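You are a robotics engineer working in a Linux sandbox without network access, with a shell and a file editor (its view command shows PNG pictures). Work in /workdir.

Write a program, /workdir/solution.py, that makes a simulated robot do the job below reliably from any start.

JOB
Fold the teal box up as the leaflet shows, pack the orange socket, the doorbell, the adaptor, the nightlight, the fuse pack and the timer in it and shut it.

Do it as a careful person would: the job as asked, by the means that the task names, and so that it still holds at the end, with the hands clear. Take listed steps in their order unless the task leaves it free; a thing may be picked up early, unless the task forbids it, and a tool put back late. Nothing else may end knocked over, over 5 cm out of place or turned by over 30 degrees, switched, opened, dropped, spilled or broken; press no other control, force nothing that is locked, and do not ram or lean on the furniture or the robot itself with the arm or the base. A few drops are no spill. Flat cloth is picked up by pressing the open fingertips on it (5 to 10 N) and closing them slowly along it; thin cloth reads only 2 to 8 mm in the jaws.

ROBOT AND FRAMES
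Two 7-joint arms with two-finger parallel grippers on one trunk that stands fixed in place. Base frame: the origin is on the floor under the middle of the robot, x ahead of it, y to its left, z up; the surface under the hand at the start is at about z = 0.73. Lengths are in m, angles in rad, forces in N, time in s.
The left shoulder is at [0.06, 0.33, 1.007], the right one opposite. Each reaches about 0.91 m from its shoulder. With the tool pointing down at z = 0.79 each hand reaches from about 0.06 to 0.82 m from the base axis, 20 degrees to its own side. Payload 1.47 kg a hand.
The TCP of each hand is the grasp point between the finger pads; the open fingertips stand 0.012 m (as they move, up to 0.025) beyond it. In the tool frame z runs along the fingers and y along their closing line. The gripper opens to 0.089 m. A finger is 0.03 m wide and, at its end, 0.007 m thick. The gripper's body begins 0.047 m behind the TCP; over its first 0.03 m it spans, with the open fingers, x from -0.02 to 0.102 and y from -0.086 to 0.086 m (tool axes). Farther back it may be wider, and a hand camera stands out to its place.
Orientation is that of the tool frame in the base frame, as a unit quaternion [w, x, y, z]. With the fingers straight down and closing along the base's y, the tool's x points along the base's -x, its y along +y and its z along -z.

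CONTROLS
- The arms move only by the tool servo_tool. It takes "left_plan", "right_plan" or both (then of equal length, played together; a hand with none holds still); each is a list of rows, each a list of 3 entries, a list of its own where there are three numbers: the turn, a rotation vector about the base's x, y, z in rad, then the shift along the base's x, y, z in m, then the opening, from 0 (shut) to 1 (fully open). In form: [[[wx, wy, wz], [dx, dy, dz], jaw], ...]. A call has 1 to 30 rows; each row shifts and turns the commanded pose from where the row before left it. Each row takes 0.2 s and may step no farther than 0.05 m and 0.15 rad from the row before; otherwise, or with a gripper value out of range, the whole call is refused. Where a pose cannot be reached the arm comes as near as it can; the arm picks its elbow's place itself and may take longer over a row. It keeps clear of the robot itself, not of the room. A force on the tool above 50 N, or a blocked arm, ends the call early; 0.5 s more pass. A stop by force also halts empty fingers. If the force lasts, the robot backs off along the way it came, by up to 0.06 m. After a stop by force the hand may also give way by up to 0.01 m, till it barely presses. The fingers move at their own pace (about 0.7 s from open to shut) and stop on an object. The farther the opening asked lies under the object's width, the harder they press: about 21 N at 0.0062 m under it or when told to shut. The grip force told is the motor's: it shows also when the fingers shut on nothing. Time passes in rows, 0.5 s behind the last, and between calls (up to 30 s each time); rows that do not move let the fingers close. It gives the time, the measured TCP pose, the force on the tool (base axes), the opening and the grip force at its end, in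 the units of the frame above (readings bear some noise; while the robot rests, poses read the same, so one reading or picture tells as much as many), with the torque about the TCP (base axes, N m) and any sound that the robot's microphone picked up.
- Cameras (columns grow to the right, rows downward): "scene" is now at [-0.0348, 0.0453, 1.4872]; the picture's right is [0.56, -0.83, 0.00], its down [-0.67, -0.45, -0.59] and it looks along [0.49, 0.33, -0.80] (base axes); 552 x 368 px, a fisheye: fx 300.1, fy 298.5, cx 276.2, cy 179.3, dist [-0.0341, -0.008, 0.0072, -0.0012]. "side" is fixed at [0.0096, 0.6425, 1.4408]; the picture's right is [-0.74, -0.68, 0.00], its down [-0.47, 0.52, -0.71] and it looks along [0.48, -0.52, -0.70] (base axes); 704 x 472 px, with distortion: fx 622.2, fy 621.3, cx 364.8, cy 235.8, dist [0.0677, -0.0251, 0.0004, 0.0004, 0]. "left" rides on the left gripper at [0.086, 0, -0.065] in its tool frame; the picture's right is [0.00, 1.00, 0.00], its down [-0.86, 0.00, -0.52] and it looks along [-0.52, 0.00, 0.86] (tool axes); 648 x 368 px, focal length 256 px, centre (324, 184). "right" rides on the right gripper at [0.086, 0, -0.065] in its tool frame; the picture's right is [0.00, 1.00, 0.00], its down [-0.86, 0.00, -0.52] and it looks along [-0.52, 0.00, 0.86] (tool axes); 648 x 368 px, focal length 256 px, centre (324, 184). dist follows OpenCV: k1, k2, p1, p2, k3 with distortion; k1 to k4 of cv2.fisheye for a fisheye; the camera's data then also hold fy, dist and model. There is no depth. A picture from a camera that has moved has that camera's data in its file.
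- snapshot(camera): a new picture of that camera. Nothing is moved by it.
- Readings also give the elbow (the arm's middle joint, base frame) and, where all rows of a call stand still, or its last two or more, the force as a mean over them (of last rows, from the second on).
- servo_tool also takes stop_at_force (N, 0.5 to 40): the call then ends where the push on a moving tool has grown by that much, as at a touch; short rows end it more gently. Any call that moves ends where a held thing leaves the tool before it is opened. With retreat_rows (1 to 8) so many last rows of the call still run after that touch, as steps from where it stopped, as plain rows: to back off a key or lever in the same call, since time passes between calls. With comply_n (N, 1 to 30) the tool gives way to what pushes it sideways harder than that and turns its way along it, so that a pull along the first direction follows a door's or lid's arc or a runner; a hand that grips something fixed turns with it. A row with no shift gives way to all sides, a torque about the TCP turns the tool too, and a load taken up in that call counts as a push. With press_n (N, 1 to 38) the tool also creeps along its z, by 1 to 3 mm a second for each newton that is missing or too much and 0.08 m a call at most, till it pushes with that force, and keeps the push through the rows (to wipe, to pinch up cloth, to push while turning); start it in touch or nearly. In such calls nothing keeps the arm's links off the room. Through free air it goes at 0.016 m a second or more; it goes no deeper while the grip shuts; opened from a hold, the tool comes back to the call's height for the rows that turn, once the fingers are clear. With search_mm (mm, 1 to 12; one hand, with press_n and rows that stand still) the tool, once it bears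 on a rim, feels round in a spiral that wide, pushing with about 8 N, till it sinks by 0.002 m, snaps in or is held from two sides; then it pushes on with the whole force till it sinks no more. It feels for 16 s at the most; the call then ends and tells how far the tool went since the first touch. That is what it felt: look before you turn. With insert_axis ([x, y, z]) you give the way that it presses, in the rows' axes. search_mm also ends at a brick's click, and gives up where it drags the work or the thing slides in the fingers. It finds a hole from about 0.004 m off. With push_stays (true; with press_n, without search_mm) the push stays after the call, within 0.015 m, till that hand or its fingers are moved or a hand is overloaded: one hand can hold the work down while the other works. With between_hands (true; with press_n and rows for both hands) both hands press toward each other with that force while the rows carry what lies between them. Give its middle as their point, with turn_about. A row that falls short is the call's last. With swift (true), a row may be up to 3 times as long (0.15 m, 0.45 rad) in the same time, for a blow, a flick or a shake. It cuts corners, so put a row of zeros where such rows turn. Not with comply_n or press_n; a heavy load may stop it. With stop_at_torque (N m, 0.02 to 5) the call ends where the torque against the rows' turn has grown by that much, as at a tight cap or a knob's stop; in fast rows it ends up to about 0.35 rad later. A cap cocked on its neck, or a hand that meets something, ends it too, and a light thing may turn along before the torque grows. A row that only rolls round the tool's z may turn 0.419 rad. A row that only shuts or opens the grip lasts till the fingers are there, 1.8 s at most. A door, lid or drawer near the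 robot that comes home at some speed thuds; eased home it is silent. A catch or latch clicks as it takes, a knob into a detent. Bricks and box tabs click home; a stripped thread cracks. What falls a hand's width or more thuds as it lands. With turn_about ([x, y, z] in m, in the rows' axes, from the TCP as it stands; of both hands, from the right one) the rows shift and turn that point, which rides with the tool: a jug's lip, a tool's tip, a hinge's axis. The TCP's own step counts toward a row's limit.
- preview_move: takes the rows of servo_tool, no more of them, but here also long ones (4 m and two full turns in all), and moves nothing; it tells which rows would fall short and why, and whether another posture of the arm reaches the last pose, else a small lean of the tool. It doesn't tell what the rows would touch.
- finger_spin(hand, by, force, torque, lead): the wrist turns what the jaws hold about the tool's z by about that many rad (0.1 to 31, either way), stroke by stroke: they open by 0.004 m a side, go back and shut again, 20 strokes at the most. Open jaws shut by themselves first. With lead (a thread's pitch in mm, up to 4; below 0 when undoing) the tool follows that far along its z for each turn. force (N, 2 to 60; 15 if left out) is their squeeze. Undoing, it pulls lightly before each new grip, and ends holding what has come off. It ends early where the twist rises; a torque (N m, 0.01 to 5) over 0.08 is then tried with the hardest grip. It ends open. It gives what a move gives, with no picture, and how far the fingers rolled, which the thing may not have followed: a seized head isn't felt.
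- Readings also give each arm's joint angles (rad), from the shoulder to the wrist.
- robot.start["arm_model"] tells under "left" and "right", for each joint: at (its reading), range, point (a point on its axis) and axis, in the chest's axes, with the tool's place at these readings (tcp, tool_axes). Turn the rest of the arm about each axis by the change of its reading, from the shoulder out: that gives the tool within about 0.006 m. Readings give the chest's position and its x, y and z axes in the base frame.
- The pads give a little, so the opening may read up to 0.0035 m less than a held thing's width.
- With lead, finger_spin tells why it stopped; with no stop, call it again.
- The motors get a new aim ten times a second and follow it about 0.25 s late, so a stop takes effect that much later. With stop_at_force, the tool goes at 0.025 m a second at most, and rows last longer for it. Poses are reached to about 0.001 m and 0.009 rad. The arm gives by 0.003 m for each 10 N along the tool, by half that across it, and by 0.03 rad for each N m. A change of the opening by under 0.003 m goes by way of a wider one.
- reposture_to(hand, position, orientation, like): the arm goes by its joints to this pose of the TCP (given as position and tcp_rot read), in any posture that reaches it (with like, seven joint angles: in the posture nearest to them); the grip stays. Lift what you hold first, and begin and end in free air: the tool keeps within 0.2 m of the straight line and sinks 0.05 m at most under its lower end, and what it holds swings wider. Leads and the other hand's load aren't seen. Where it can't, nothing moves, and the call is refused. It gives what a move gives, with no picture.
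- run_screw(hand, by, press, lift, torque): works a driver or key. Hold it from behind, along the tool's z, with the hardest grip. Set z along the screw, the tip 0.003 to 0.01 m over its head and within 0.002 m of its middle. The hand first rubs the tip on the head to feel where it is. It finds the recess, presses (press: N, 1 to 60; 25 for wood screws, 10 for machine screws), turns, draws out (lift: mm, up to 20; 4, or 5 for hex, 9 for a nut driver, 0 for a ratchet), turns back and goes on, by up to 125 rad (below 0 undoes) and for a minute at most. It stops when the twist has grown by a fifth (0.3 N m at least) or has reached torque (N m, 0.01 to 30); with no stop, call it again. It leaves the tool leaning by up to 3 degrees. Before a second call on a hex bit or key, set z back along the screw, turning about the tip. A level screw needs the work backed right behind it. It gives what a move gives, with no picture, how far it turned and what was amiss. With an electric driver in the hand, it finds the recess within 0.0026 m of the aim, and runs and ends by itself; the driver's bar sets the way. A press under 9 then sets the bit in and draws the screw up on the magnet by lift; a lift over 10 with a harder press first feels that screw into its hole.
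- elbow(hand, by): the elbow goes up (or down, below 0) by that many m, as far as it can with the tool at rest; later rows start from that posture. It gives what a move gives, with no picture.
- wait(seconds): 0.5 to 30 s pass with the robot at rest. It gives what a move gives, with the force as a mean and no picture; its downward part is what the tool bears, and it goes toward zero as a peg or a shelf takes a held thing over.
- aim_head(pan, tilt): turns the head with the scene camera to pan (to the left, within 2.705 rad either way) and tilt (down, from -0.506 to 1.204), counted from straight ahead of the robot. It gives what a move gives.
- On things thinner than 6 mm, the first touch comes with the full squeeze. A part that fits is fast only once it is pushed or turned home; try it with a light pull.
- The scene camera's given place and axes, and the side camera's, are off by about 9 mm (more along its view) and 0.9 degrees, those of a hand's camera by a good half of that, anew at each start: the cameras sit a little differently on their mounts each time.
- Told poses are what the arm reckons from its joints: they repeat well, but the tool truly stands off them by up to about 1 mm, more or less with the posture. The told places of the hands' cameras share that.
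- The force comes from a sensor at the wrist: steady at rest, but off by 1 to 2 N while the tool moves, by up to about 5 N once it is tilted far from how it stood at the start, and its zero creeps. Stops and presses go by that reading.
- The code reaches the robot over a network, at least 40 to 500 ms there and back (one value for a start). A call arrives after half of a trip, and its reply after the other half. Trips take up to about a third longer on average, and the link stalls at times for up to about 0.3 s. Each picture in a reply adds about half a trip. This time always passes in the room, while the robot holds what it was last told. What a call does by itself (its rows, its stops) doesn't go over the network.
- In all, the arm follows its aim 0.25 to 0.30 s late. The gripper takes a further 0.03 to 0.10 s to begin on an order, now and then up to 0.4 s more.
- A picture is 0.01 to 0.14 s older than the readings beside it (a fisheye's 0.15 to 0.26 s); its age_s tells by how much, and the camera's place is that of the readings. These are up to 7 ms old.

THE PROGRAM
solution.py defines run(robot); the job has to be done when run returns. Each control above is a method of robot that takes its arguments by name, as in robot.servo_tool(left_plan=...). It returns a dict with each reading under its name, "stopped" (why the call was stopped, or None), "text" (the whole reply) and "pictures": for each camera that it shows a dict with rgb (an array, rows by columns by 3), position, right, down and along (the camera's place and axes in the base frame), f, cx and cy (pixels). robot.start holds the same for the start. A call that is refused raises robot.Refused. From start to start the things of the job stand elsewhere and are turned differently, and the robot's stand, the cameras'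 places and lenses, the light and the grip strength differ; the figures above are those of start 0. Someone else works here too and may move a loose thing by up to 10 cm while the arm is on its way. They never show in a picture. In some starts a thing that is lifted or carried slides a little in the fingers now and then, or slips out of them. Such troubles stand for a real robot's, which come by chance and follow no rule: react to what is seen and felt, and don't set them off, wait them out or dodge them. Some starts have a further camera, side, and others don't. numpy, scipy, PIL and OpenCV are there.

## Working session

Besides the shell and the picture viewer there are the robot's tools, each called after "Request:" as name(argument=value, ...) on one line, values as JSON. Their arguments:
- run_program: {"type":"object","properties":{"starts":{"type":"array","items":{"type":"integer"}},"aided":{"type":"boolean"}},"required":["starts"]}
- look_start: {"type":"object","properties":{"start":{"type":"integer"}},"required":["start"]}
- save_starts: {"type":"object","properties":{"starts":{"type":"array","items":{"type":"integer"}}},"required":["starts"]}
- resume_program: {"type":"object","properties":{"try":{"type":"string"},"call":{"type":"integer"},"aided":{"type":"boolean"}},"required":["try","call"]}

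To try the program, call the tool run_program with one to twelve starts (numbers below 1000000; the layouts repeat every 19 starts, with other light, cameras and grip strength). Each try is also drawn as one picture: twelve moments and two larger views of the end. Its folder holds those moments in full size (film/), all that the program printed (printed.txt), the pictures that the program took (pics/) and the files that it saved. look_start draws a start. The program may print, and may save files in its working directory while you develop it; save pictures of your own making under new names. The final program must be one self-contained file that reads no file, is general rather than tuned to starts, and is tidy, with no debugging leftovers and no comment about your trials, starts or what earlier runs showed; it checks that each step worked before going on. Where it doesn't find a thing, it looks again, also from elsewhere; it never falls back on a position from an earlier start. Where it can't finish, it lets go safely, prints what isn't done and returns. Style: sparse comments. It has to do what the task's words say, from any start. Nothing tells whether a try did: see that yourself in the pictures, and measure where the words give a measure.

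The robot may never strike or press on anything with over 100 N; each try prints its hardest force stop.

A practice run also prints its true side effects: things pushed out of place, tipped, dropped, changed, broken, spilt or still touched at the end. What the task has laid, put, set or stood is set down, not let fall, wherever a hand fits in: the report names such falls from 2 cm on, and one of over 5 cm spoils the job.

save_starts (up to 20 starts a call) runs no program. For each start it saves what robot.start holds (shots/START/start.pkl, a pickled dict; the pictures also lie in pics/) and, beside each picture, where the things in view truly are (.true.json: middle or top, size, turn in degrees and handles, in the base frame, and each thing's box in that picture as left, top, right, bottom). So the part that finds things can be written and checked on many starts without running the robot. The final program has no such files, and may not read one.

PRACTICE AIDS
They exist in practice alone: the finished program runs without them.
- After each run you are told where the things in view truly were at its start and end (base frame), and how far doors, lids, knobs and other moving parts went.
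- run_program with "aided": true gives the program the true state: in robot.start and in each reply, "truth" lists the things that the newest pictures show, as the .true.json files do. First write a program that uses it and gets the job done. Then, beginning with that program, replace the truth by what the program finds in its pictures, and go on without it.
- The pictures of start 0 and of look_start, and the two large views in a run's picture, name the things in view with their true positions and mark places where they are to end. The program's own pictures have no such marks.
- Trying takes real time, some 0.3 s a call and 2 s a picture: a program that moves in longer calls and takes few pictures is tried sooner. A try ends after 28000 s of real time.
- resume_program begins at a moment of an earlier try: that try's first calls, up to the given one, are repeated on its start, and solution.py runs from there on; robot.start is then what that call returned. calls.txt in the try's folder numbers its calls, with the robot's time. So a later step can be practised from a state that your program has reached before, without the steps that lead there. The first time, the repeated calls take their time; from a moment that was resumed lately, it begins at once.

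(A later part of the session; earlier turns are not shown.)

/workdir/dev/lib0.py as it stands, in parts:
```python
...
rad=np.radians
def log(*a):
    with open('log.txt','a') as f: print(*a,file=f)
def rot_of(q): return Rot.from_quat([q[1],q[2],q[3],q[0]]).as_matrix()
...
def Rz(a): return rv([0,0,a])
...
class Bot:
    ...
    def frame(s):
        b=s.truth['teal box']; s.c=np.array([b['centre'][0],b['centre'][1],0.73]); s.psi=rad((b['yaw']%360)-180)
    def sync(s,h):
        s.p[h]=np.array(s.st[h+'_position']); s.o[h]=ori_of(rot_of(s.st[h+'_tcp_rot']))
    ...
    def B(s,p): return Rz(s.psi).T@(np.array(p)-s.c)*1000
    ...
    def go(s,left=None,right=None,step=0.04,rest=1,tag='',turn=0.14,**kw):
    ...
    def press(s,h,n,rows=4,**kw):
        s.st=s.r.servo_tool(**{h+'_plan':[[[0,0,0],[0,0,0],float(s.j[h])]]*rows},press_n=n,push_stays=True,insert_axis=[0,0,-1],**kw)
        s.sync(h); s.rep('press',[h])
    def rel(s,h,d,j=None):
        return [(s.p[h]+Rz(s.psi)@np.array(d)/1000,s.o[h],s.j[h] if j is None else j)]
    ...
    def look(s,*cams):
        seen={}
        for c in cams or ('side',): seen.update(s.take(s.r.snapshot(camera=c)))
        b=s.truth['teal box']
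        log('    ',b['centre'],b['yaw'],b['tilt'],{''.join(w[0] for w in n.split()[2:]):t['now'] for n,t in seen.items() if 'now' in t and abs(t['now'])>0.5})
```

View /workdir/tmp/a.png

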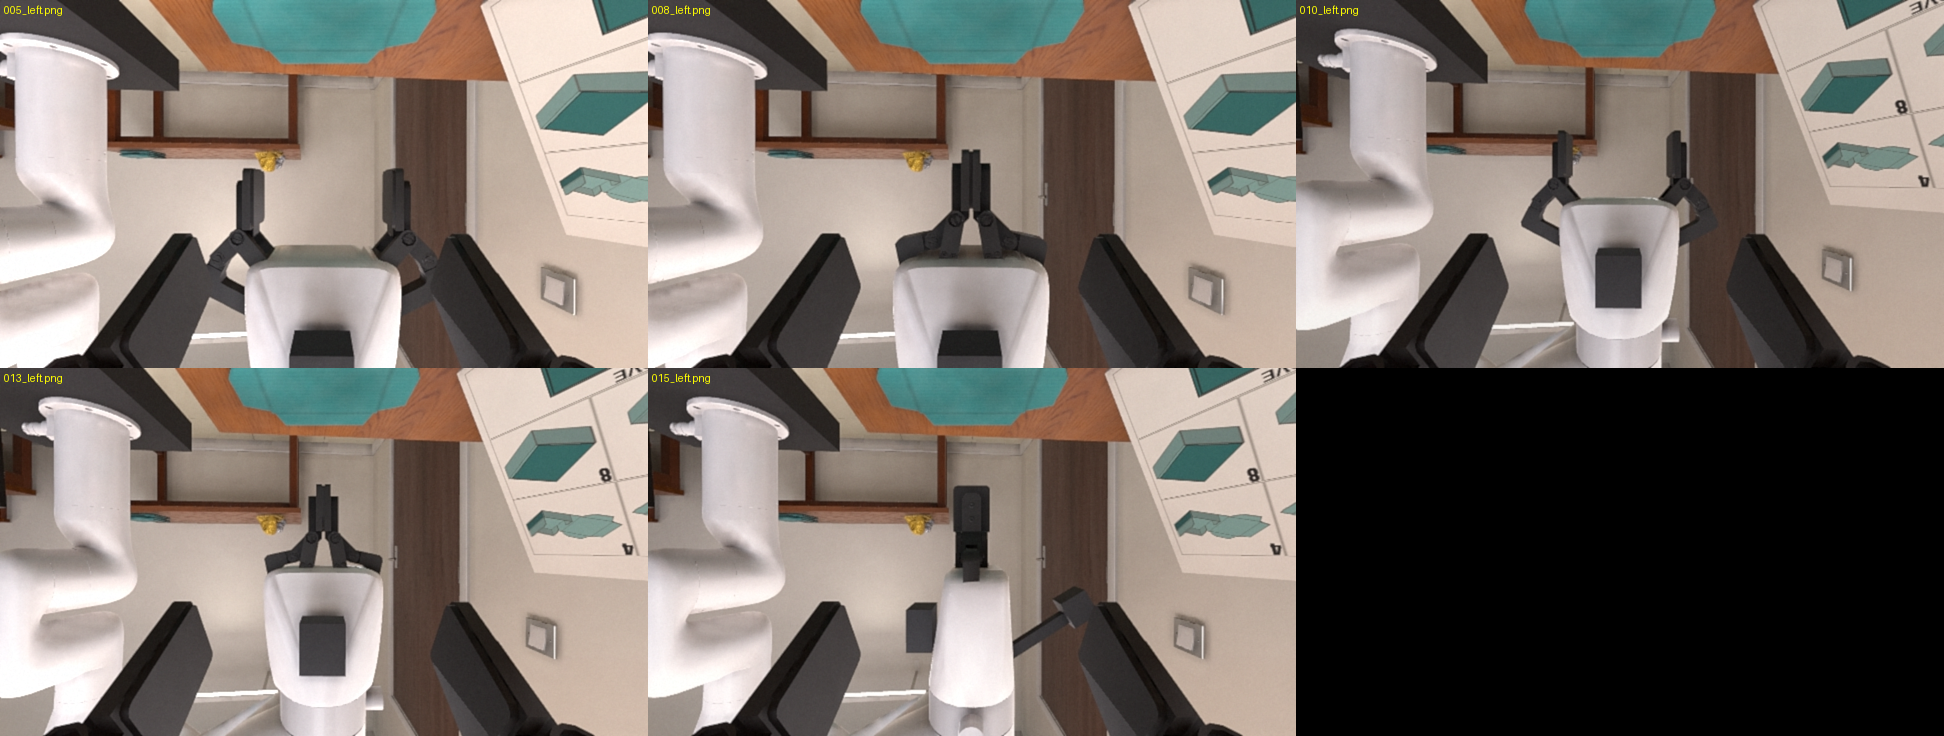

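```bash
cd /workdir; cat > tmp/g.py <<'E'
import numpy as np, json, cv2
from PIL import Image
from scipy.spatial.transform import Rotation as Rot
d='runs/006_start9/pics/'
def view(n,p,q,ax,off,r1,r2,S):
    R=Rot.from_quat([q[1],q[2],q[3],q[0]]).as_matrix()
    a=np.arange(r1[0],r1[1],1/S); z=np.arange(r2[0],r2[1],1/S)
    A,Z=np.meshgrid(a,z)
    T=np.stack([A,0*A+off,Z],-1) if ax=='x' else np.stack([0*A+off,A,Z],-1)
    P=T/1000@R.T+p
    j=json.load(open(d+n+'_left.json')); im=np.array(Image.open(d+n+'_left.png').convert('RGB'))
    Q=P-j['position']; zz=Q@j['along']; x=Q@j['right']/zz*j['f']+j['cx']-.5; y=Q@j['down']/zz*j['f']+j['cy']-.5
    o=cv2.remap(im,x.astype('f'),y.astype('f'),cv2.INTER_CUBIC)
    o=(255*(o/255.)**0.6).astype('uint8')
    for k in range(-200,200,10):
        X=int((k-r1[0])*S);Y=int((k-r2[0])*S)
        if k%20==0:
            cv2.putText(o,str(k),(X+2,12),0,0.4,(255,0,0),1); cv2.putText(o,str(k),(2,Y-2),0,0.4,(255,0,0),1)
        for m in range(-200,200,10):
            cv2.circle(o,(X,int((m-r2[0])*S)),1,(0,0,255),-1)
    return o
q=[-0.001, 0.738, -0.674, -0.001]; p=np.array([0.4279, -0.095, 0.9305])
a=view('010',p,q,'y',-8,(-95,95),(-160,35),4)
b=view('013',p,q,'y',-8,(-70,70),(-160,35),4)
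c=view('015',p,[-0.001, 0.999, 0.045, -0.001],'x',0,(-65,115),(-160,35),4)
Image.fromarray(np.hstack([a,b,c])).save('tmp/a.png')
E
python3 tmp/g.py
```

```text
(no output)
```

View /workdir/tmp/a.png

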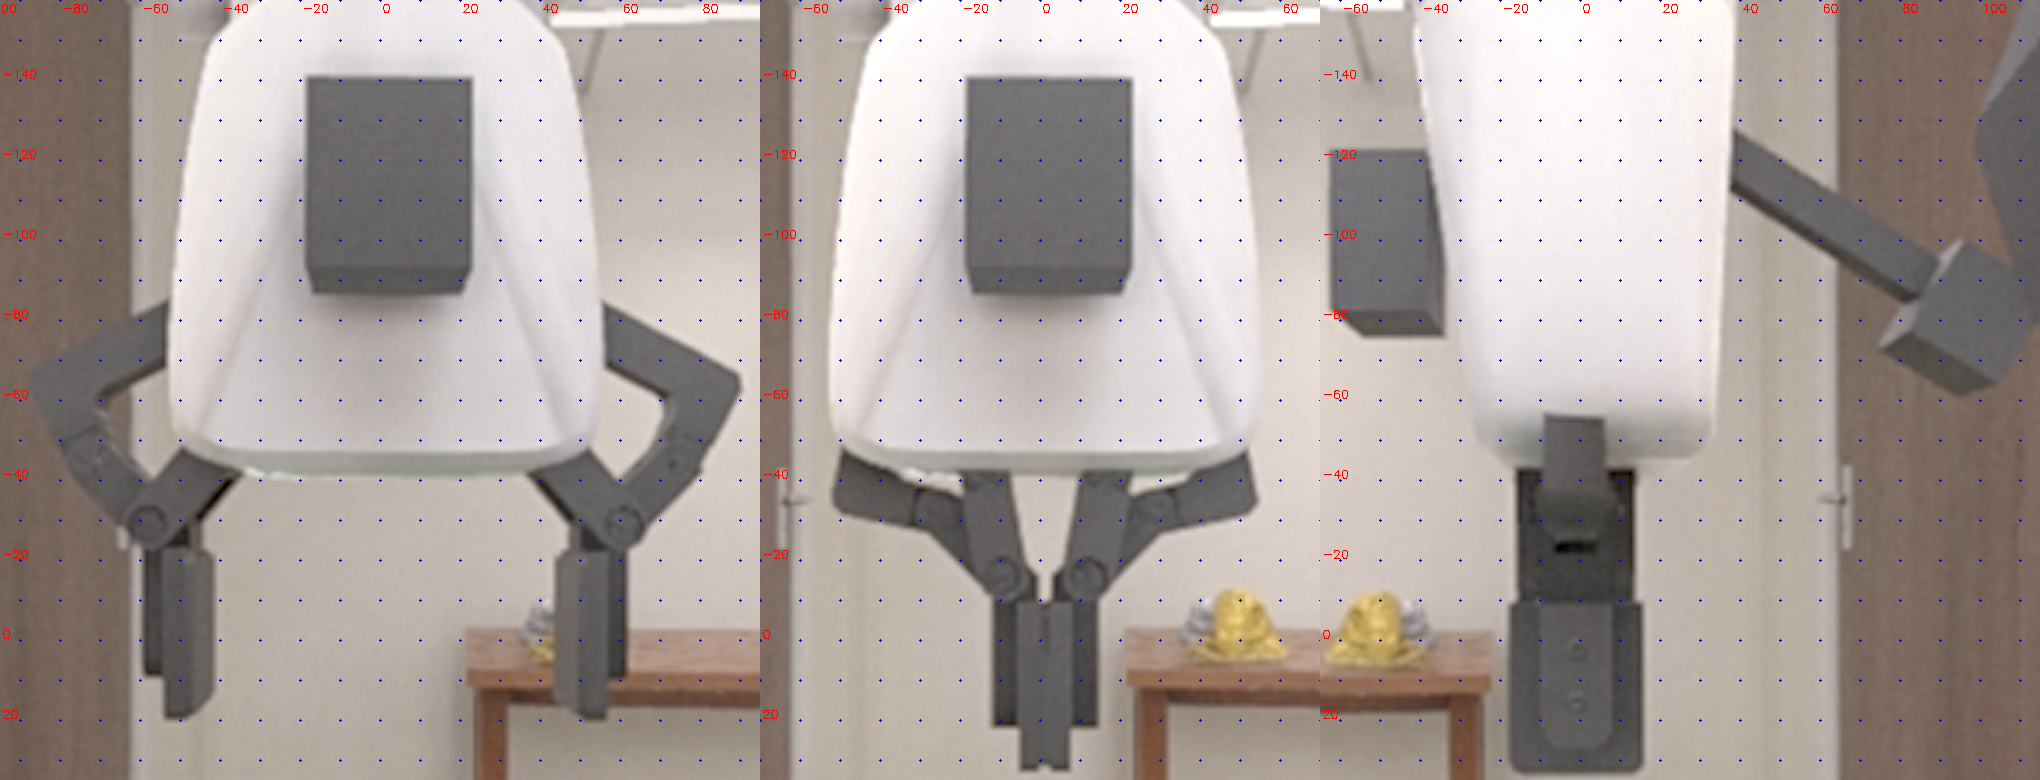

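```bash
cd /workdir; cat > dev/e1.py <<'E'
def run(robot):
    b=Bot(robot); b.frame()
    P=b.pose
    F=lambda h:Rz(b.psi).T@b.st[h+'_mean force']
    oL=(90,10,25)
    b.go(left=[(*P((0,150,200),oL),0)],right=[(*P((-60,-120,220),(90,0,0)),1)],tag='up')
    b.go(left=[(*P((50,40,40),oL),0)],tag='over')
    b.go(left=[(*P((50,40,10),oL),0)],tag='touch',stop_at_force=3)
    b.press('left',15)
    for oR in [(90,-4,-35),(90,-4,-20)]:
        tip=(-15,-44.4,10.5)
        b.go(right=[(*P((-146,-30,60),oR,tip),1),(*P((-146,-30,10),oR,tip),1)],tag='over')
        b.go(right=[(*P((-146,-30,-5),oR,tip),1)],tag='touch',stop_at_force=3)
        log('tip',b.B(b.st['right_position']+rot_of(b.st['right_tcp_rot'])@np.array(tip)/1000))
        b.go(right=b.rel('right',(3,0,0.4)),rest=3)
        for k in range(8):
            b.go(right=b.rel('right',(1,0,0)),rest=3)
            if F('right')[0]<-5: break
        b.look('right')
        p0=b.p['right'].copy()
        for a in (3,8,15,30,45):
            d=np.array([48.5-48.5*np.cos(rad(a)),0,48.5*np.sin(rad(a))])
            b.go(right=[(p0+Rz(b.psi)@d/1000,b.o['right'],1)],rest=2,step=0.003,tag=f'a{a}')
            b.look('right')
        a=b.truth['teal box right side']['now']
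        b.go(right=b.rel('right',(-30,0,0)),rest=3)
        b.look('right')
        if a>10: break
    robot.wait(seconds=10)
    b.look('right','side')
E
cat dev/lib0.py dev/e1.py > solution.py
```

```text
(no output)
```

Request:
run_program(starts=[9], aided=true)

```text
start 9: the program ran to its end; ended at 76 s after 55 calls; force stops 0; side effects: pk box is still touched; picture: runs/007_start9/film.png
truly, at the start (base frame, m): teal box middle [0.422, -0.035, 0.731], turned -175.0 degrees; orange socket middle [0.419, 0.262, 0.74], turned -180.0 degrees; teal box inside top [0.422, -0.037, 0.733], turned -175.0 degrees; doorbell middle [0.429, 0.384, 0.74], turned -91.0 degrees; adaptor middle [0.618, 0.311, 0.74], turned -179.0 degrees; nightlight middle [0.321, 0.336, 0.74], turned 120.0 degrees; fuse pack middle [0.469, 0.206, 0.74], turned -88.0 degrees; timer middle [0.543, 0.212, 0.74], turned 88.0 degrees; teal box left side middle [0.538, -0.025, 0.731], turned to 0.0 degrees (shut 90.0, open 0.0); teal box front wall middle [0.413, 0.063, 0.731], turned to -0.0 degrees (shut 90.0, open 0.0); teal box back wall middle [0.431, -0.133, 0.731], turned to -0.0 degrees (shut 90.0, open 0.0); teal box left front ear middle [0.529, 0.075, 0.731], turned to -0.0 degrees (shut 90.0, open 0.0); teal box left back ear middle [0.546, -0.122, 0.731], turned to 0.0 degrees (shut 90.0, open 0.0); teal box wall top middle [0.411, 0.091, 0.731], turned to -0.0 degrees (shut 90.0, open 0.0); teal box inner wall middle [0.408, 0.118, 0.731], turned to -0.0 degrees (shut 90.0, open 0.0); teal box right side middle [0.306, -0.045, 0.731], turned to 0.0 degrees (shut 90.0, open 0.0)
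truly, at the end (base frame, m): teal box middle [0.426, -0.036, 0.731], turned -174.0 degrees; orange socket middle [0.419, 0.262, 0.74], turned -180.0 degrees; teal box inside top [0.426, -0.038, 0.733], turned -174.0 degrees; doorbell middle [0.429, 0.384, 0.74], turned -91.0 degrees; adaptor middle [0.618, 0.311, 0.74], turned -179.0 degrees; nightlight middle [0.321, 0.336, 0.74], turned 120.0 degrees; fuse pack middle [0.469, 0.206, 0.74], turned -88.0 degrees; timer middle [0.543, 0.212, 0.74], turned 88.0 degrees; teal box right side middle [0.31, -0.047, 0.732], turned to 0.3 degrees (shut 90.0, open 0.0); teal box left side middle [0.541, -0.025, 0.731], turned to 0.0 degrees (shut 90.0, open 0.0); teal box front wall middle [0.416, 0.062, 0.732], turned to 0.0 degrees (shut 90.0, open 0.0); teal box left front ear middle [0.531, 0.075, 0.732], turned to 0.0 degrees (shut 90.0, open 0.0); teal box right back ear middle [0.32, -0.145, 0.732], turned to 0.0 degrees (shut 90.0, open 0.0); teal box wall top middle [0.413, 0.09, 0.732], turned to -0.0 degrees (shut 90.0, open 0.0); teal box inner wall middle [0.411, 0.117, 0.732], turned to -0.0 degrees (shut 90.0, open 0.0); teal box right front ear middle [0.3, 0.052, 0.732], turned to 0.0 degrees (shut 90.0, open 0.0)
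truly, parts that move: teal box left side turns from 90 (shut) to 0 (open) degrees: 0 at the start, 0 to 0 on the way, 0 at the end; teal box front wall turns from 90 (shut) to 0 (open) degrees: -0 at the start, -0 to -0 on the way, 0 at the end; teal box back wall turns from 90 (shut) to 0 (open) degrees: -0 at the start, -0 to -0 on the way, 0 at the end; teal box left front ear turns from 90 (shut) to 0 (open) degrees: -0 at the start, -0 to -0 on the way, 0 at the end; teal box left back ear turns from 90 (shut) to 0 (open) degrees: 0 at the start, 0 to 0 on the way, 0 at the end; teal box wall top turns from 90 (shut) to 0 (open) degrees: -0 at the start, -0 to -0 on the way, -0 at the end; teal box inner wall turns from 90 (shut) to 0 (open) degrees: -0 at the start, -0 to -0 on the way, -0 at the end; teal box right side turns from 90 (shut) to 0 (open) degrees: 0 at the start, 0 to 6.6 on the way, 0.3 at the end
```

```bash
/workdir/dev/L
```

```text
[3.7] up |l tcp [-0.5 149.7 199.7] err [-0.5 -0.3 -0.3] F [-0. -0.1 0. ] gap 0.0 |r tcp [-60.4 -120.3 219.7] err [-0.4 -0.3 -0.3] F [-0.3 -0.6 0. ] gap 88.8
[5.7] over |l tcp [50.1 40. 39.4] err [0.1 -0. -0.6] F [-0.1 0.1 0. ] gap 0.0
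[7.1] touch |l tcp [50.2 39.4 31.4] err [0. 0. 0.] F [-0.2 -0.1 1.4] gap 0.0 || touch
[8.6] press |l tcp [50.4 39.3 30.7] err [0. 0. 0.] F [-3.5 2.2 12.1] gap 0.0
[10.9] over |r tcp [-103.7 -24.4 30.1] err [-1. 0.3 0. ] F [-0.6 -0.2 -0.1] gap 88.8
[12.3] touch |r tcp [-103.7 -24. 21.3] err [0. 0. 0.] F [-0.2 -0.2 0.9] gap 88.8 || touch
tip [-147.0358 -29.2691 1.3289]
[13.8] |r tcp [-100.3 -24.2 21.5] err [0.4 -0.2 -0.2] F [-0.5 0.2 0. ] gap 88.8
[15.2] |r tcp [-99.6 -24. 21.7] err [0.1 -0.1 0. ] F [-0.6 -0. -0.2] gap 88.8
[16.7] |r tcp [-98.8 -23.9 21.6] err [-0.1 0.1 -0.1] F [-0.6 -0. -0. ] gap 88.8
[18.2] |r tcp [-97.7 -23.7 21.8] err [-0.1 0.3 0.1] F [-0.4 -0.1 -0.3] gap 88.8
[19.7] |r tcp [-96.1 -24.2 22. ] err [0.6 -0.3 0.3] F [-0.7 -0.2 -0.1] gap 88.8
[21.2] |r tcp [-96. -24.1 22. ] err [-0.3 -0.2 0.3] F [-2.3 -0.7 -0.2] gap 88.8
[22.7] |r tcp [-95.6 -24.2 21.8] err [-0.9 -0.2 0.1] F [-4.2 -1.3 0.4] gap 88.8
[24.1] |r tcp [-95.6 -24.2 21.9] err [-1.9 -0.2 0.2] F [-4.6 -1.3 0.9] gap 88.8
[25.6] |r tcp [-94.5 -24.3 21.7] err [-1.8 -0.3 0. ] F [-6. -2. 1.8] gap 88.8
 [0.424, -0.035, 0.731] -175.0 0 {}
[27.1] a3 |r tcp [-94.2 -24.6 23.2] err [-1.6 -0.6 -1. ] F [-4.5 -1.2 -0.7] gap 88.8
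 [0.424, -0.035, 0.731] -175.0 0 {'rs': 1.8}
[28.8] a8 |r tcp [-93.5 -24.7 27.7] err [-1.3 -0.8 -0.7] F [-3.7 -0.5 -1.7] gap 88.8
 [0.425, -0.035, 0.731] -175.0 0 {'rs': 6.3}
[30.5] a15 |r tcp [-90.5 -23.8 34.3] err [0.5 0.2 0. ] F [-0.3 0.1 -0.4] gap 88.8
 [0.425, -0.036, 0.731] -175.0 0 {}
[32.8] a30 |r tcp [-85.7 -23.8 45.9] err [0.5 0.1 -0. ] F [-0.4 -0.1 -0.2] gap 88.8
 [0.425, -0.036, 0.731] -175.0 0 {}
[35.0] a45 |r tcp [-78.2 -24. 55.7] err [0.3 -0. -0.3] F [-0.4 -0.1 -0.1] gap 88.8
 [0.425, -0.036, 0.731] -175.0 0 {}
[36.7] |r tcp [-107.9 -23.9 56. ] err [0.6 0.1 0. ] F [-0.5 -0.1 -0.3] gap 88.8
 [0.425, -0.036, 0.731] -175.0 0 {}
[38.6] over |r tcp [-102.6 -20.1 27.6] err [-0. -0.1 -0.4] F [-0.4 -0.2 -0.1] gap 88.8
[40.0] touch |r tcp [-102.4 -20.4 19.3] err [0. 0. 0.] F [0.4 -1.1 1.8] gap 89.1 || touch
tip [-145.797 -30.2138 1.3284]
[41.5] |r tcp [-98.9 -20.6 19.7] err [0.5 -0.2 0. ] F [-0.4 0. 0.6] gap 88.8
[42.9] |r tcp [-98.2 -20.2 20. ] err [0.1 0.1 0.3] F [-0.1 -0. -0.1] gap 88.8
[44.4] |r tcp [-97.4 -20. 19.9] err [-0. 0.4 0.2] F [-0.2 0. -0.3] gap 88.8
[45.9] |r tcp [-96.8 -19.6 20. ] err [-0.4 0.7 0.3] F [-0.1 -0. -0.1] gap 88.8
[47.4] |r tcp [-94.9 -20.1 20.5] err [0.5 0.3 0.8] F [-0. -0.3 0. ] gap 88.8
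[48.9] |r tcp [-94.4 -19.8 20.4] err [-0. 0.5 0.7] F [-0.3 -0. -0.1] gap 88.8
[50.4] |r tcp [-93.6 -19.9 19.6] err [-0.2 0.4 -0.1] F [-1.5 0.2 1.7] gap 88.8
[51.9] |r tcp [-93.5 -19.9 19.4] err [-1.1 0.4 -0.3] F [-3.7 -0.2 2.2] gap 88.8
[53.3] |r tcp [-93.2 -20.1 19.3] err [-1.8 0.3 -0.4] F [-5.6 0.6 3.1] gap 88.8
 [0.425, -0.036, 0.731] -175.0 0 {}
[54.8] a3 |r tcp [-93.1 -20.2 20.9] err [-1.8 0.2 -1.3] F [-4.5 -0.8 -0.9] gap 88.8
 [0.425, -0.036, 0.731] -175.0 0 {'rs': 1.7}
[56.5] a8 |r tcp [-92.5 -20.9 25.4] err [-1.6 -0.6 -1. ] F [-3.6 -0.8 -1.6] gap 88.8
 [0.426, -0.036, 0.731] -174.0 0 {'rs': 6.6}
[58.3] a15 |r tcp [-89.2 -20. 32.7] err [0.5 0.4 0.4] F [-0. -0.1 -0.6] gap 88.8
 [0.426, -0.036, 0.731] -174.0 0 {}
[60.5] a30 |r tcp [-84.7 -19.6 44.4] err [0.1 0.8 0.5] F [-0. -0. -0.] gap 88.8
 [0.426, -0.036, 0.731] -174.0 0 {}
[62.8] a45 |r tcp [-77.3 -19.8 53.6] err [-0.2 0.5 -0.4] F [-0.1 0.1 -0.1] gap 88.8
 [0.426, -0.036, 0.731] -174.0 0 {}
[64.5] |r tcp [-106.9 -20.3 54. ] err [0.3 0.1 0. ] F [-0.2 -0.2 -0.2] gap 88.8
 [0.426, -0.036, 0.731] -174.0 0 {}
 [0.426, -0.036, 0.731] -174.0 0 {}
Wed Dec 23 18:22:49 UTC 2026
```

```bash
cd /workdir; cat > dev/e1.py <<'E'
def run(robot):
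    b=Bot(robot); b.frame()
    P=b.pose
    F=lambda h:Rz(b.psi).T@b.st[h+'_mean force']
    oL=(90,10,25)
    b.go(left=[(*P((0,150,200),oL),0)],right=[(*P((-60,-120,220),(90,0,0)),1)],tag='up')
    b.go(left=[(*P((50,20,40),oL),0)],tag='over')
    b.go(left=[(*P((50,20,10),oL),0)],tag='touch',stop_at_force=3)
    b.press('left',25)
    oR=(90,-4,-35)
    tip=(-15,-44.4,10.5)
    T=lambda:b.B(b.st['right_position']+rot_of(b.st['right_tcp_rot'])@np.array(tip)/1000)
    b.go(right=[(*P((-146,-10,60),oR,tip),1),(*P((-146,-10,10),oR,tip),1)],tag='over')
    b.go(right=[(*P((-146,-10,-5),oR,tip),1)],tag='touch',stop_at_force=3)
    b.go(right=b.rel('right',(10,0,0.4)),stop_at_force=4,tag='edge')
    log('tip',T())
    U=(Rz(b.psi)@[1,0,0]).tolist()
    b.go(right=b.rel('right',(0,0,0)),rest=3,press_n=10,insert_axis=U); b.sync('right')
    a0=0
    for a in (10,20,30,45):
        d=48.5*np.array([np.cos(rad(a0))-np.cos(rad(a)),0,np.sin(rad(a))-np.sin(rad(a0))]); a0=a
        ax=(Rz(b.psi)@[np.cos(rad(a/2)),0,-np.sin(rad(a/2))]).tolist()
        b.go(right=b.rel('right',d),rest=2,step=0.002,tag=f'a{a}',press_n=10 if a<25 else 6,insert_axis=ax); b.sync('right')
        log('tip',T())
        b.look('right')
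    b.go(right=b.rel('right',(-30,0,0)),rest=3)
    b.look('right')
    robot.wait(seconds=10)
    b.look('right','side')
E
cat dev/lib0.py dev/e1.py > solution.py
```

```text
(no output)
```

Request:
run_program(starts=[9], aided=true)

```text
start 9: the program ran to its end; ended at 38 s after 21 calls; force stops 0; side effects: pk box is still touched; picture: runs/008_start9/film.png
truly, at the start (base frame, m): teal box middle [0.422, -0.035, 0.731], turned -175.0 degrees; orange socket middle [0.419, 0.262, 0.74], turned -180.0 degrees; teal box inside top [0.422, -0.037, 0.733], turned -175.0 degrees; doorbell middle [0.429, 0.384, 0.74], turned -91.0 degrees; adaptor middle [0.618, 0.311, 0.74], turned -179.0 degrees; nightlight middle [0.321, 0.336, 0.74], turned 120.0 degrees; fuse pack middle [0.469, 0.206, 0.74], turned -88.0 degrees; timer middle [0.543, 0.212, 0.74], turned 88.0 degrees; teal box left side middle [0.538, -0.025, 0.731], turned to 0.0 degrees (shut 90.0, open 0.0); teal box front wall middle [0.413, 0.063, 0.731], turned to -0.0 degrees (shut 90.0, open 0.0); teal box back wall middle [0.431, -0.133, 0.731], turned to -0.0 degrees (shut 90.0, open 0.0); teal box left front ear middle [0.529, 0.075, 0.731], turned to -0.0 degrees (shut 90.0, open 0.0); teal box left back ear middle [0.546, -0.122, 0.731], turned to 0.0 degrees (shut 90.0, open 0.0); teal box wall top middle [0.411, 0.091, 0.731], turned to -0.0 degrees (shut 90.0, open 0.0); teal box inner wall middle [0.408, 0.118, 0.731], turned to -0.0 degrees (shut 90.0, open 0.0); teal box right side middle [0.306, -0.045, 0.731], turned to 0.0 degrees (shut 90.0, open 0.0)
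truly, at the end (base frame, m): teal box middle [0.429, -0.037, 0.731], turned -175.0 degrees; orange socket middle [0.419, 0.262, 0.74], turned -180.0 degrees; doorbell middle [0.429, 0.384, 0.74], turned -91.0 degrees; adaptor middle [0.618, 0.311, 0.74], turned -179.0 degrees; nightlight middle [0.321, 0.336, 0.74], turned 120.0 degrees; fuse pack middle [0.469, 0.206, 0.74], turned -88.0 degrees; timer middle [0.543, 0.212, 0.74], turned 88.0 degrees; teal box right side middle [0.313, -0.047, 0.732], turned to 1.8 degrees (shut 90.0, open 0.0); teal box left side middle [0.544, -0.026, 0.732], turned to 0.1 degrees (shut 90.0, open 0.0); teal box front wall middle [0.42, 0.062, 0.732], turned to 0.0 degrees (shut 90.0, open 0.0); teal box left front ear middle [0.535, 0.073, 0.732], turned to 0.0 degrees (shut 90.0, open 0.0); teal box right back ear middle [0.322, -0.145, 0.732], turned to 0.1 degrees (shut 90.0, open 0.0); teal box right front ear middle [0.304, 0.052, 0.732], turned to 0.0 degrees (shut 90.0, open 0.0); teal box wall top middle [0.417, 0.09, 0.732], turned to -0.0 degrees (shut 90.0, open 0.0); teal box back wall middle [0.437, -0.135, 0.731], turned to 0.0 degrees (shut 90.0, open 0.0); teal box left back ear middle [0.553, -0.124, 0.732], turned to 0.1 degrees (shut 90.0, open 0.0)
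truly, parts that move: teal box left side turns from 90 (shut) to 0 (open) degrees: 0 at the start, 0 to 0.1 on the way, 0.1 at the end; teal box front wall turns from 90 (shut) to 0 (open) degrees: -0 at the start, -0 to -0 on the way, 0 at the end; teal box back wall turns from 90 (shut) to 0 (open) degrees: -0 at the start, -0 to -0 on the way, 0 at the end; teal box left front ear turns from 90 (shut) to 0 (open) degrees: -0 at the start, -0 to -0 on the way, 0 at the end; teal box left back ear turns from 90 (shut) to 0 (open) degrees: 0 at the start, 0 to 0.1 on the way, 0.1 at the end; teal box wall top turns from 90 (shut) to 0 (open) degrees: -0 at the start, -0 to -0 on the way, -0 at the end; teal box inner wall turns from 90 (shut) to 0 (open) degrees: -0 at the start, -0 to -0 on the way, -0 at the end; teal box right side turns from 90 (shut) to 0 (open) degrees: 0 at the start, 0 to 15.7 on the way, 1.8 at the end
```

```bash
/workdir/dev/L
```

```text
[3.7] up |l tcp [-0.3 149.2 199.7] err [-0.3 -0.8 -0.3] F [-0. -0.2 -0.1] gap 0.0 |r tcp [-60.7 -120.3 219.7] err [-0.7 -0.3 -0.3] F [-0.1 -0.4 0. ] gap 88.8
[5.8] over |l tcp [50. 19.3 39.4] err [-0. -0.7 -0.6] F [-0.1 0. 0.1] gap 0.0
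[7.1] touch |l tcp [50.5 19.1 31.5] err [0. 0. 0.] F [0.1 -0.1 1.1] gap 0.0 || touch
[8.6] press |l tcp [50.8 18.6 30.5] err [0. 0. 0.] F [-5.2 5.4 19.7] gap 0.0
[10.9] over |r tcp [-103.2 -5. 30. ] err [-0.5 -0.4 -0.1] F [-0.4 -0.2 -0.1] gap 88.8
[12.2] touch |r tcp [-104.6 -5.1 21.3] err [0. 0. 0.] F [-0.3 -0.4 1.3] gap 88.8 || touch
[13.8] edge |r tcp [-95.9 -5.2 21.5] err [0. 0. 0.] F [-0.4 0.1 -0.2] gap 88.8 || touch
tip [-139.2914 -10.4662 1.5772]
[15.3] |r tcp [-93.3 -5.3 20.7] err [2.6 -0.1 -0.8] F [-6.6 -1. 2.5] gap 89.1
[17.4] a10 |r tcp [-90.2 -5.9 27. ] err [2.4 -0.6 -2.1] F [-8.7 -1.2 -1.2] gap 89.1
tip [-133.7067 -11.588 7.5825]
 [0.428, -0.036, 0.731] -175.0 0 {'rs': 7.6}
[19.7] a20 |r tcp [-88.1 -6.2 34.1] err [-0.1 -0.4 -1.1] F [-9.7 -2.3 -1.7] gap 89.1
tip [-131.6321 -11.9702 14.6825]
 [0.428, -0.037, 0.731] -175.0 0 {'rs': 15.7}
[21.9] a30 |r tcp [-72.2 -5.3 43.4] err [12.3 0.9 1.6] F [-0.2 0.3 -0.2] gap 88.8
tip [-115.6388 -10.622 23.5256]
 [0.429, -0.037, 0.731] -175.0 0 {'rs': 1.8}
[24.6] a45 |r tcp [-46.4 -5.6 45.4] err [18.2 -0.3 -8. ] F [-0.3 0.2 -0.1] gap 88.8
tip [-89.7395 -10.8865 25.4772]
 [0.429, -0.037, 0.731] -175.0 0 {'rs': 1.8}
[26.3] |r tcp [-76.2 -5.4 45.3] err [0.2 0.2 -0.1] F [-0.8 0.2 -0.2] gap 88.8
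 [0.429, -0.037, 0.731] -175.0 0 {'rs': 1.8}
 [0.429, -0.037, 0.731] -175.0 0 {'rs': 1.8}
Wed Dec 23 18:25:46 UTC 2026
```

```bash
cd /workdir; cat > dev/e1.py <<'E'
def run(robot):
    b=Bot(robot); b.frame()
    P=b.pose
    F=lambda h:Rz(b.psi).T@b.st[h+'_mean force']
    oL=(90,10,25)
    b.go(left=[(*P((0,150,200),oL),0)],right=[(*P((-60,-120,220),(90,0,0)),1)],tag='up')
    b.go(left=[(*P((50,20,40),oL),0)],tag='over')
    b.go(left=[(*P((50,20,10),oL),0)],tag='touch',stop_at_force=3)
    b.press('left',30)
    oR=(90,-4,-35)
    tip=(-15,-44.4,10.5)
    T=lambda:b.B(b.st['right_position']+rot_of(b.st['right_tcp_rot'])@np.array(tip)/1000)
    b.go(right=[(*P((-146,-10,60),oR,tip),1),(*P((-146,-10,10),oR,tip),1)],tag='over')
    b.go(right=[(*P((-146,-10,-5),oR,tip),1)],tag='touch',stop_at_force=3)
    b.go(right=b.rel('right',(10,0,0.2)),stop_at_force=4,tag='edge')
    log('tip',T())
    U=(Rz(b.psi)@[1,0,0]).tolist()
    w=b.rel('right',(0.1,0,0))*2
    for a in range(3,34,3):
        w+=b.rel('right',48.5*np.array([1-np.cos(rad(a)),0,np.sin(rad(a))]))
    b.go(right=w,rest=2,press_n=13,insert_axis=U); b.sync('right')
    log('tip',T())
    b.look('right')
    b.go(right=b.rel('right',(-15,0,0)),rest=2)
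    b.look('right')
    b.frame()
    for a in (45,60,90,105,120,135):
        a0=b.truth['teal box right side']['now']
        if a0<8: break
        arc=lambda a,r=38:np.array([-91.5-r*np.cos(rad(a))-1.5*np.sin(rad(a)),-10,1.5+r*np.sin(rad(a))-1.5*np.cos(rad(a))])
        if a==45:
            oR=(90,-40,-25)
            b.go(right=[(*P((-150,-10,6),oR,tip),1),(*P((-130,-10,6),oR,tip),1)])
        w=[(*P(arc(x),(90,-np.clip(70-x,4,40),-25),tip),1) for x in list(np.arange(a0,a,8))+[a]]
        b.go(right=w,rest=3,tag=f'a{a}',step=0.01)
        log('tip',T())
        b.look('right')
        w=[(*P(arc(x),(90,-np.clip(70-x,4,40),-25),tip),1) for x in np.arange(a,max(a-50,8),-8)]
        b.go(right=w,rest=3,tag=f'back',step=0.01)
        b.look('right'); b.frame()
    for k in range(2):
        robot.wait(seconds=20)
        b.look('right')
    b.look('side')
E
cat dev/lib0.py dev/e1.py > solution.py
```

```text
(no output)
```

Request:
run_program(starts=[9], aided=true)

```text
start 9: the program ran to its end; ended at 58 s after 16 calls; force stops 1, the hardest at 50 N; side effects: pk box is still touched; picture: runs/009_start9/film.png
truly, at the start (base frame, m): teal box middle [0.422, -0.035, 0.731], turned -175.0 degrees; orange socket middle [0.419, 0.262, 0.74], turned -180.0 degrees; teal box inside top [0.422, -0.037, 0.733], turned -175.0 degrees; doorbell middle [0.429, 0.384, 0.74], turned -91.0 degrees; adaptor middle [0.618, 0.311, 0.74], turned -179.0 degrees; nightlight middle [0.321, 0.336, 0.74], turned 120.0 degrees; fuse pack middle [0.469, 0.206, 0.74], turned -88.0 degrees; timer middle [0.543, 0.212, 0.74], turned 88.0 degrees; teal box left side middle [0.538, -0.025, 0.731], turned to 0.0 degrees (shut 90.0, open 0.0); teal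 box front wall middle [0.413, 0.063, 0.731], turned to -0.0 degrees (shut 90.0, open 0.0); teal box back wall middle [0.431, -0.133, 0.731], turned to -0.0 degrees (shut 90.0, open 0.0); teal box left front ear middle [0.529, 0.075, 0.731], turned to -0.0 degrees (shut 90.0, open 0.0); teal box left back ear middle [0.546, -0.122, 0.731], turned to 0.0 degrees (shut 90.0, open 0.0); teal box wall top middle [0.411, 0.091, 0.731], turned to -0.0 degrees (shut 90.0, open 0.0); teal box inner wall middle [0.408, 0.118, 0.731], turned to -0.0 degrees (shut 90.0, open 0.0); teal box right side middle [0.306, -0.045, 0.731], turned to 0.0 degrees (shut 90.0, open 0.0)
truly, at the end (base frame, m): teal box middle [0.427, -0.036, 0.731], turned -175.0 degrees; orange socket middle [0.419, 0.262, 0.74], turned -180.0 degrees; teal box inside top [0.427, -0.038, 0.733], turned -175.0 degrees; doorbell middle [0.429, 0.384, 0.74], turned -91.0 degrees; adaptor middle [0.618, 0.311, 0.74], turned -179.0 degrees; nightlight middle [0.321, 0.336, 0.74], turned 120.0 degrees; fuse pack middle [0.469, 0.206, 0.74], turned -88.0 degrees; timer middle [0.543, 0.212, 0.74], turned 88.0 degrees; teal box right side middle [0.311, -0.047, 0.732], turned to 0.1 degrees (shut 90.0, open 0.0); teal box left side middle [0.543, -0.026, 0.732], turned to 0.1 degrees (shut 90.0, open 0.0); teal box right back ear middle [0.32, -0.144, 0.732], turned to 0.1 degrees (shut 90.0, open 0.0); teal box front wall middle [0.418, 0.062, 0.732], turned to 0.0 degrees (shut 90.0, open 0.0); teal box right front ear middle [0.303, 0.053, 0.732], turned to 0.0 degrees (shut 90.0, open 0.0); teal box left front ear middle [0.534, 0.073, 0.732], turned to 0.0 degrees (shut 90.0, open 0.0); teal box wall top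 middle [0.416, 0.09, 0.732], turned to -0.0 degrees (shut 90.0, open 0.0); teal box back wall middle [0.435, -0.135, 0.731], turned to 0.0 degrees (shut 90.0, open 0.0)
truly, parts that move: teal box left side turns from 90 (shut) to 0 (open) degrees: 0 at the start, 0 to 0.1 on the way, 0.1 at the end; teal box front wall turns from 90 (shut) to 0 (open) degrees: -0 at the start, -0 to -0 on the way, 0 at the end; teal box back wall turns from 90 (shut) to 0 (open) degrees: -0 at the start, -0 to -0 on the way, 0 at the end; teal box left front ear turns from 90 (shut) to 0 (open) degrees: -0 at the start, -0 to -0 on the way, 0 at the end; teal box left back ear turns from 90 (shut) to 0 (open) degrees: 0 at the start, 0 to 0 on the way, 0 at the end; teal box wall top turns from 90 (shut) to 0 (open) degrees: -0 at the start, -0 to -0 on the way, -0 at the end; teal box inner wall turns from 90 (shut) to 0 (open) degrees: -0 at the start, -0 to -0 on the way, -0 at the end; teal box right side turns from 90 (shut) to 0 (open) degrees: 0 at the start, 0 to 0.1 on the way, 0.1 at the end
```

```bash
/workdir/dev/L
```

```text
[3.6] up |l tcp [-0.6 149.6 199.9] err [-0.6 -0.4 -0.1] F [0.1 -0.1 0.1] gap 0.0 |r tcp [-60.5 -119.9 219.6] err [-0.5 0.1 -0.4] F [-0.2 -0.5 0.1] gap 88.8
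[5.7] over |l tcp [49.3 19.1 39.5] err [-0.7 -0.9 -0.5] F [-0.2 0.3 0.1] gap 0.0
[7.1] touch |l tcp [50.6 19.5 31.6] err [0. 0. 0.] F [-0.2 0. 0.7] gap 0.0 || touch
[8.6] press |l tcp [51.2 18.6 30.4] err [0. 0. 0.] F [-6.3 6.5 21.9] gap 0.0
[10.9] over |r tcp [-103.9 -4.2 29.8] err [-1.2 0.5 -0.3] F [-0.5 -0.3 -0.1] gap 88.8
[12.2] touch |r tcp [-103.6 -5.1 21.3] err [0. 0. 0.] F [-0.9 0.1 0.8] gap 88.8 || touch
[13.7] edge |r tcp [-95.7 -5.5 21.6] err [0. 0. 0.] F [-0.6 0.2 0. ] gap 88.8 || touch
tip [-139.0554 -11.0212 1.6055]
[14.9] |r tcp [-92.5 -5.3 21. ] err [0. 0. 0.] F [-0.3 0.1 -0.1] gap 88.8 || stops so far: 1, the hardest at 50 N || stopped in row 3 (left hand): the force on the tool passed its limit at 50 N (the readings are from
tip [-135.9882 -11.1113 1.4551]
 [0.427, -0.036, 0.731] -175.0 0 {}
[16.4] |r tcp [-106.8 -5.9 21.2] err [0.7 -0.7 0.2] F [-0.5 0. -0.1] gap 88.8 || stops so far: 1, the hardest at 50 N
 [0.427, -0.036, 0.731] -175.0 0 {}
 [0.427, -0.036, 0.731] -175.0 0 {}
 [0.427, -0.036, 0.731] -175.0 0 {}
 [0.427, -0.036, 0.731] -175.0 0 {}
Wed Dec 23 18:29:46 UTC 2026
```

```bash
cd /workdir; cat > dev/e1.py <<'E'
def run(robot):
    b=Bot(robot); b.frame()
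    P=b.pose
    J=0.5; tip=(-15,-22.2,20.5)
    sg={'left':1,'right':-1}
    O=lambda h,l=8:(-90*sg[h],l*sg[h],35*sg[h])
    T=lambda h:b.B(b.st[h+'_position']+rot_of(b.st[h+'_tcp_rot'])@np.array(tip)/1000)
    both=lambda f,**k:b.go(left=f('left'),right=f('right'),**k)
    both(lambda h:[(*P((100*sg[h],150*sg[h],200),(-90*sg[h],0,0)),J)],tag='up')
    both(lambda h:[(*P((147*sg[h],0,60),O(h),tip),J),(*P((147*sg[h],0,12),O(h),tip),J)],tag='over')
    for h in H:
        b.go(**{h:b.rel(h,(0,0,-20))},tag='touch',stop_at_force=3)
        log('tip',T(h))
    both(lambda h:b.rel(h,(0,0,0.4)))
    p0={h:b.p[h].copy() for h in H}
    D=lambda h,x,z:(p0[h]+Rz(b.psi)@np.array([-sg[h]*(7+x),0,z])/1000,b.o[h],J)
    for x,z in [(0,0),(3,0),(4,3),(6,7),(7.5,13),(10,22),(16,30),(26,36),(48.5,36)]:
        both(lambda h:[D(h,x,z)],step=0.003,rest=2,tag=f'{x},{z}')
        if x>3: b.look('side')
    for x in (48.5,55,62,69,76):
        both(lambda h:[D(h,x,36)],step=0.005,rest=2,tag=f'{x}')
        b.look('side')
        both(lambda h:[D(h,x-25,36)],step=0.005,rest=2,tag=f'back')
        b.look('side')
    for k in range(2):
        robot.wait(seconds=20)
        b.look('side')
E
cat dev/lib0.py dev/e1.py > solution.py
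```

```text
(no output)
```

Request:
run_program(starts=[9], aided=true)

```text
start 9: the program ran to its end; ended at 98 s after 46 calls; force stops 0; side effects: none; picture: runs/010_start9/film.png
truly, at the start (base frame, m): teal box middle [0.422, -0.035, 0.731], turned -175.0 degrees; orange socket middle [0.419, 0.262, 0.74], turned -180.0 degrees; teal box inside top [0.422, -0.037, 0.733], turned -175.0 degrees; doorbell middle [0.429, 0.384, 0.74], turned -91.0 degrees; adaptor middle [0.618, 0.311, 0.74], turned -179.0 degrees; nightlight middle [0.321, 0.336, 0.74], turned 120.0 degrees; fuse pack middle [0.469, 0.206, 0.74], turned -88.0 degrees; timer middle [0.543, 0.212, 0.74], turned 88.0 degrees; teal box left side middle [0.538, -0.025, 0.731], turned to 0.0 degrees (shut 90.0, open 0.0); teal box front wall middle [0.413, 0.063, 0.731], turned to -0.0 degrees (shut 90.0, open 0.0); teal box back wall middle [0.431, -0.133, 0.731], turned to -0.0 degrees (shut 90.0, open 0.0); teal box left front ear middle [0.529, 0.075, 0.731], turned to -0.0 degrees (shut 90.0, open 0.0); teal box left back ear middle [0.546, -0.122, 0.731], turned to 0.0 degrees (shut 90.0, open 0.0); teal box wall top middle [0.411, 0.091, 0.731], turned to -0.0 degrees (shut 90.0, open 0.0); teal box inner wall middle [0.408, 0.118, 0.731], turned to -0.0 degrees (shut 90.0, open 0.0); teal box right side middle [0.306, -0.045, 0.731], turned to 0.0 degrees (shut 90.0, open 0.0)
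truly, at the end (base frame, m): teal box middle [0.433, -0.034, 0.732], turned -173.0 degrees; orange socket middle [0.419, 0.262, 0.74], turned -180.0 degrees; teal box inside top [0.433, -0.036, 0.733], turned -173.0 degrees; doorbell middle [0.429, 0.384, 0.74], turned -91.0 degrees; adaptor middle [0.618, 0.311, 0.74], turned -179.0 degrees; nightlight middle [0.321, 0.336, 0.74], turned 120.0 degrees; fuse pack middle [0.469, 0.206, 0.74], turned -88.0 degrees; timer middle [0.543, 0.212, 0.74], turned 88.0 degrees; teal box right side middle [0.317, -0.048, 0.732], turned to 0.2 degrees (shut 90.0, open 0.0); teal box left side middle [0.547, -0.02, 0.737], turned to 12.4 degrees (shut 90.0, open 0.0); teal box right front ear middle [0.305, 0.051, 0.732], turned to -0.1 degrees (shut 90.0, open 0.0); teal box right back ear middle [0.33, -0.146, 0.732], turned to -0.0 degrees (shut 90.0, open 0.0); teal box left back ear middle [0.559, -0.117, 0.737], turned to -0.0 degrees (shut 90.0, open 0.0); teal box left front ear middle [0.535, 0.079, 0.737], turned to -0.0 degrees (shut 90.0, open 0.0); teal box back wall middle [0.445, -0.132, 0.732], turned to -0.0 degrees (shut 90.0, open 0.0); teal box front wall middle [0.421, 0.064, 0.732], turned to -0.0 degrees (shut 90.0, open 0.0)
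truly, parts that move: teal box left side turns from 90 (shut) to 0 (open) degrees: 0 at the start, 0 to 12.4 on the way, 12.4 at the end; teal box front wall turns from 90 (shut) to 0 (open) degrees: -0 at the start, -0 to -0 on the way, -0 at the end; teal box back wall turns from 90 (shut) to 0 (open) degrees: -0 at the start, -0.9 to -0 on the way, -0 at the end; teal box left front ear turns from 90 (shut) to 0 (open) degrees: -0 at the start, -0 to -0 on the way, -0 at the end; teal box left back ear turns from 90 (shut) to 0 (open) degrees: 0 at the start, 0 to 0 on the way, -0 at the end; teal box wall top turns from 90 (shut) to 0 (open) degrees: -0 at the start, -0 to -0 on the way, -0 at the end; teal box inner wall turns from 90 (shut) to 0 (open) degrees: -0 at the start, -0 to -0 on the way, -0 at the end; teal box right side turns from 90 (shut) to 0 (open) degrees: 0 at the start, 0 to 4.8 on the way, 0.2 at the end
```

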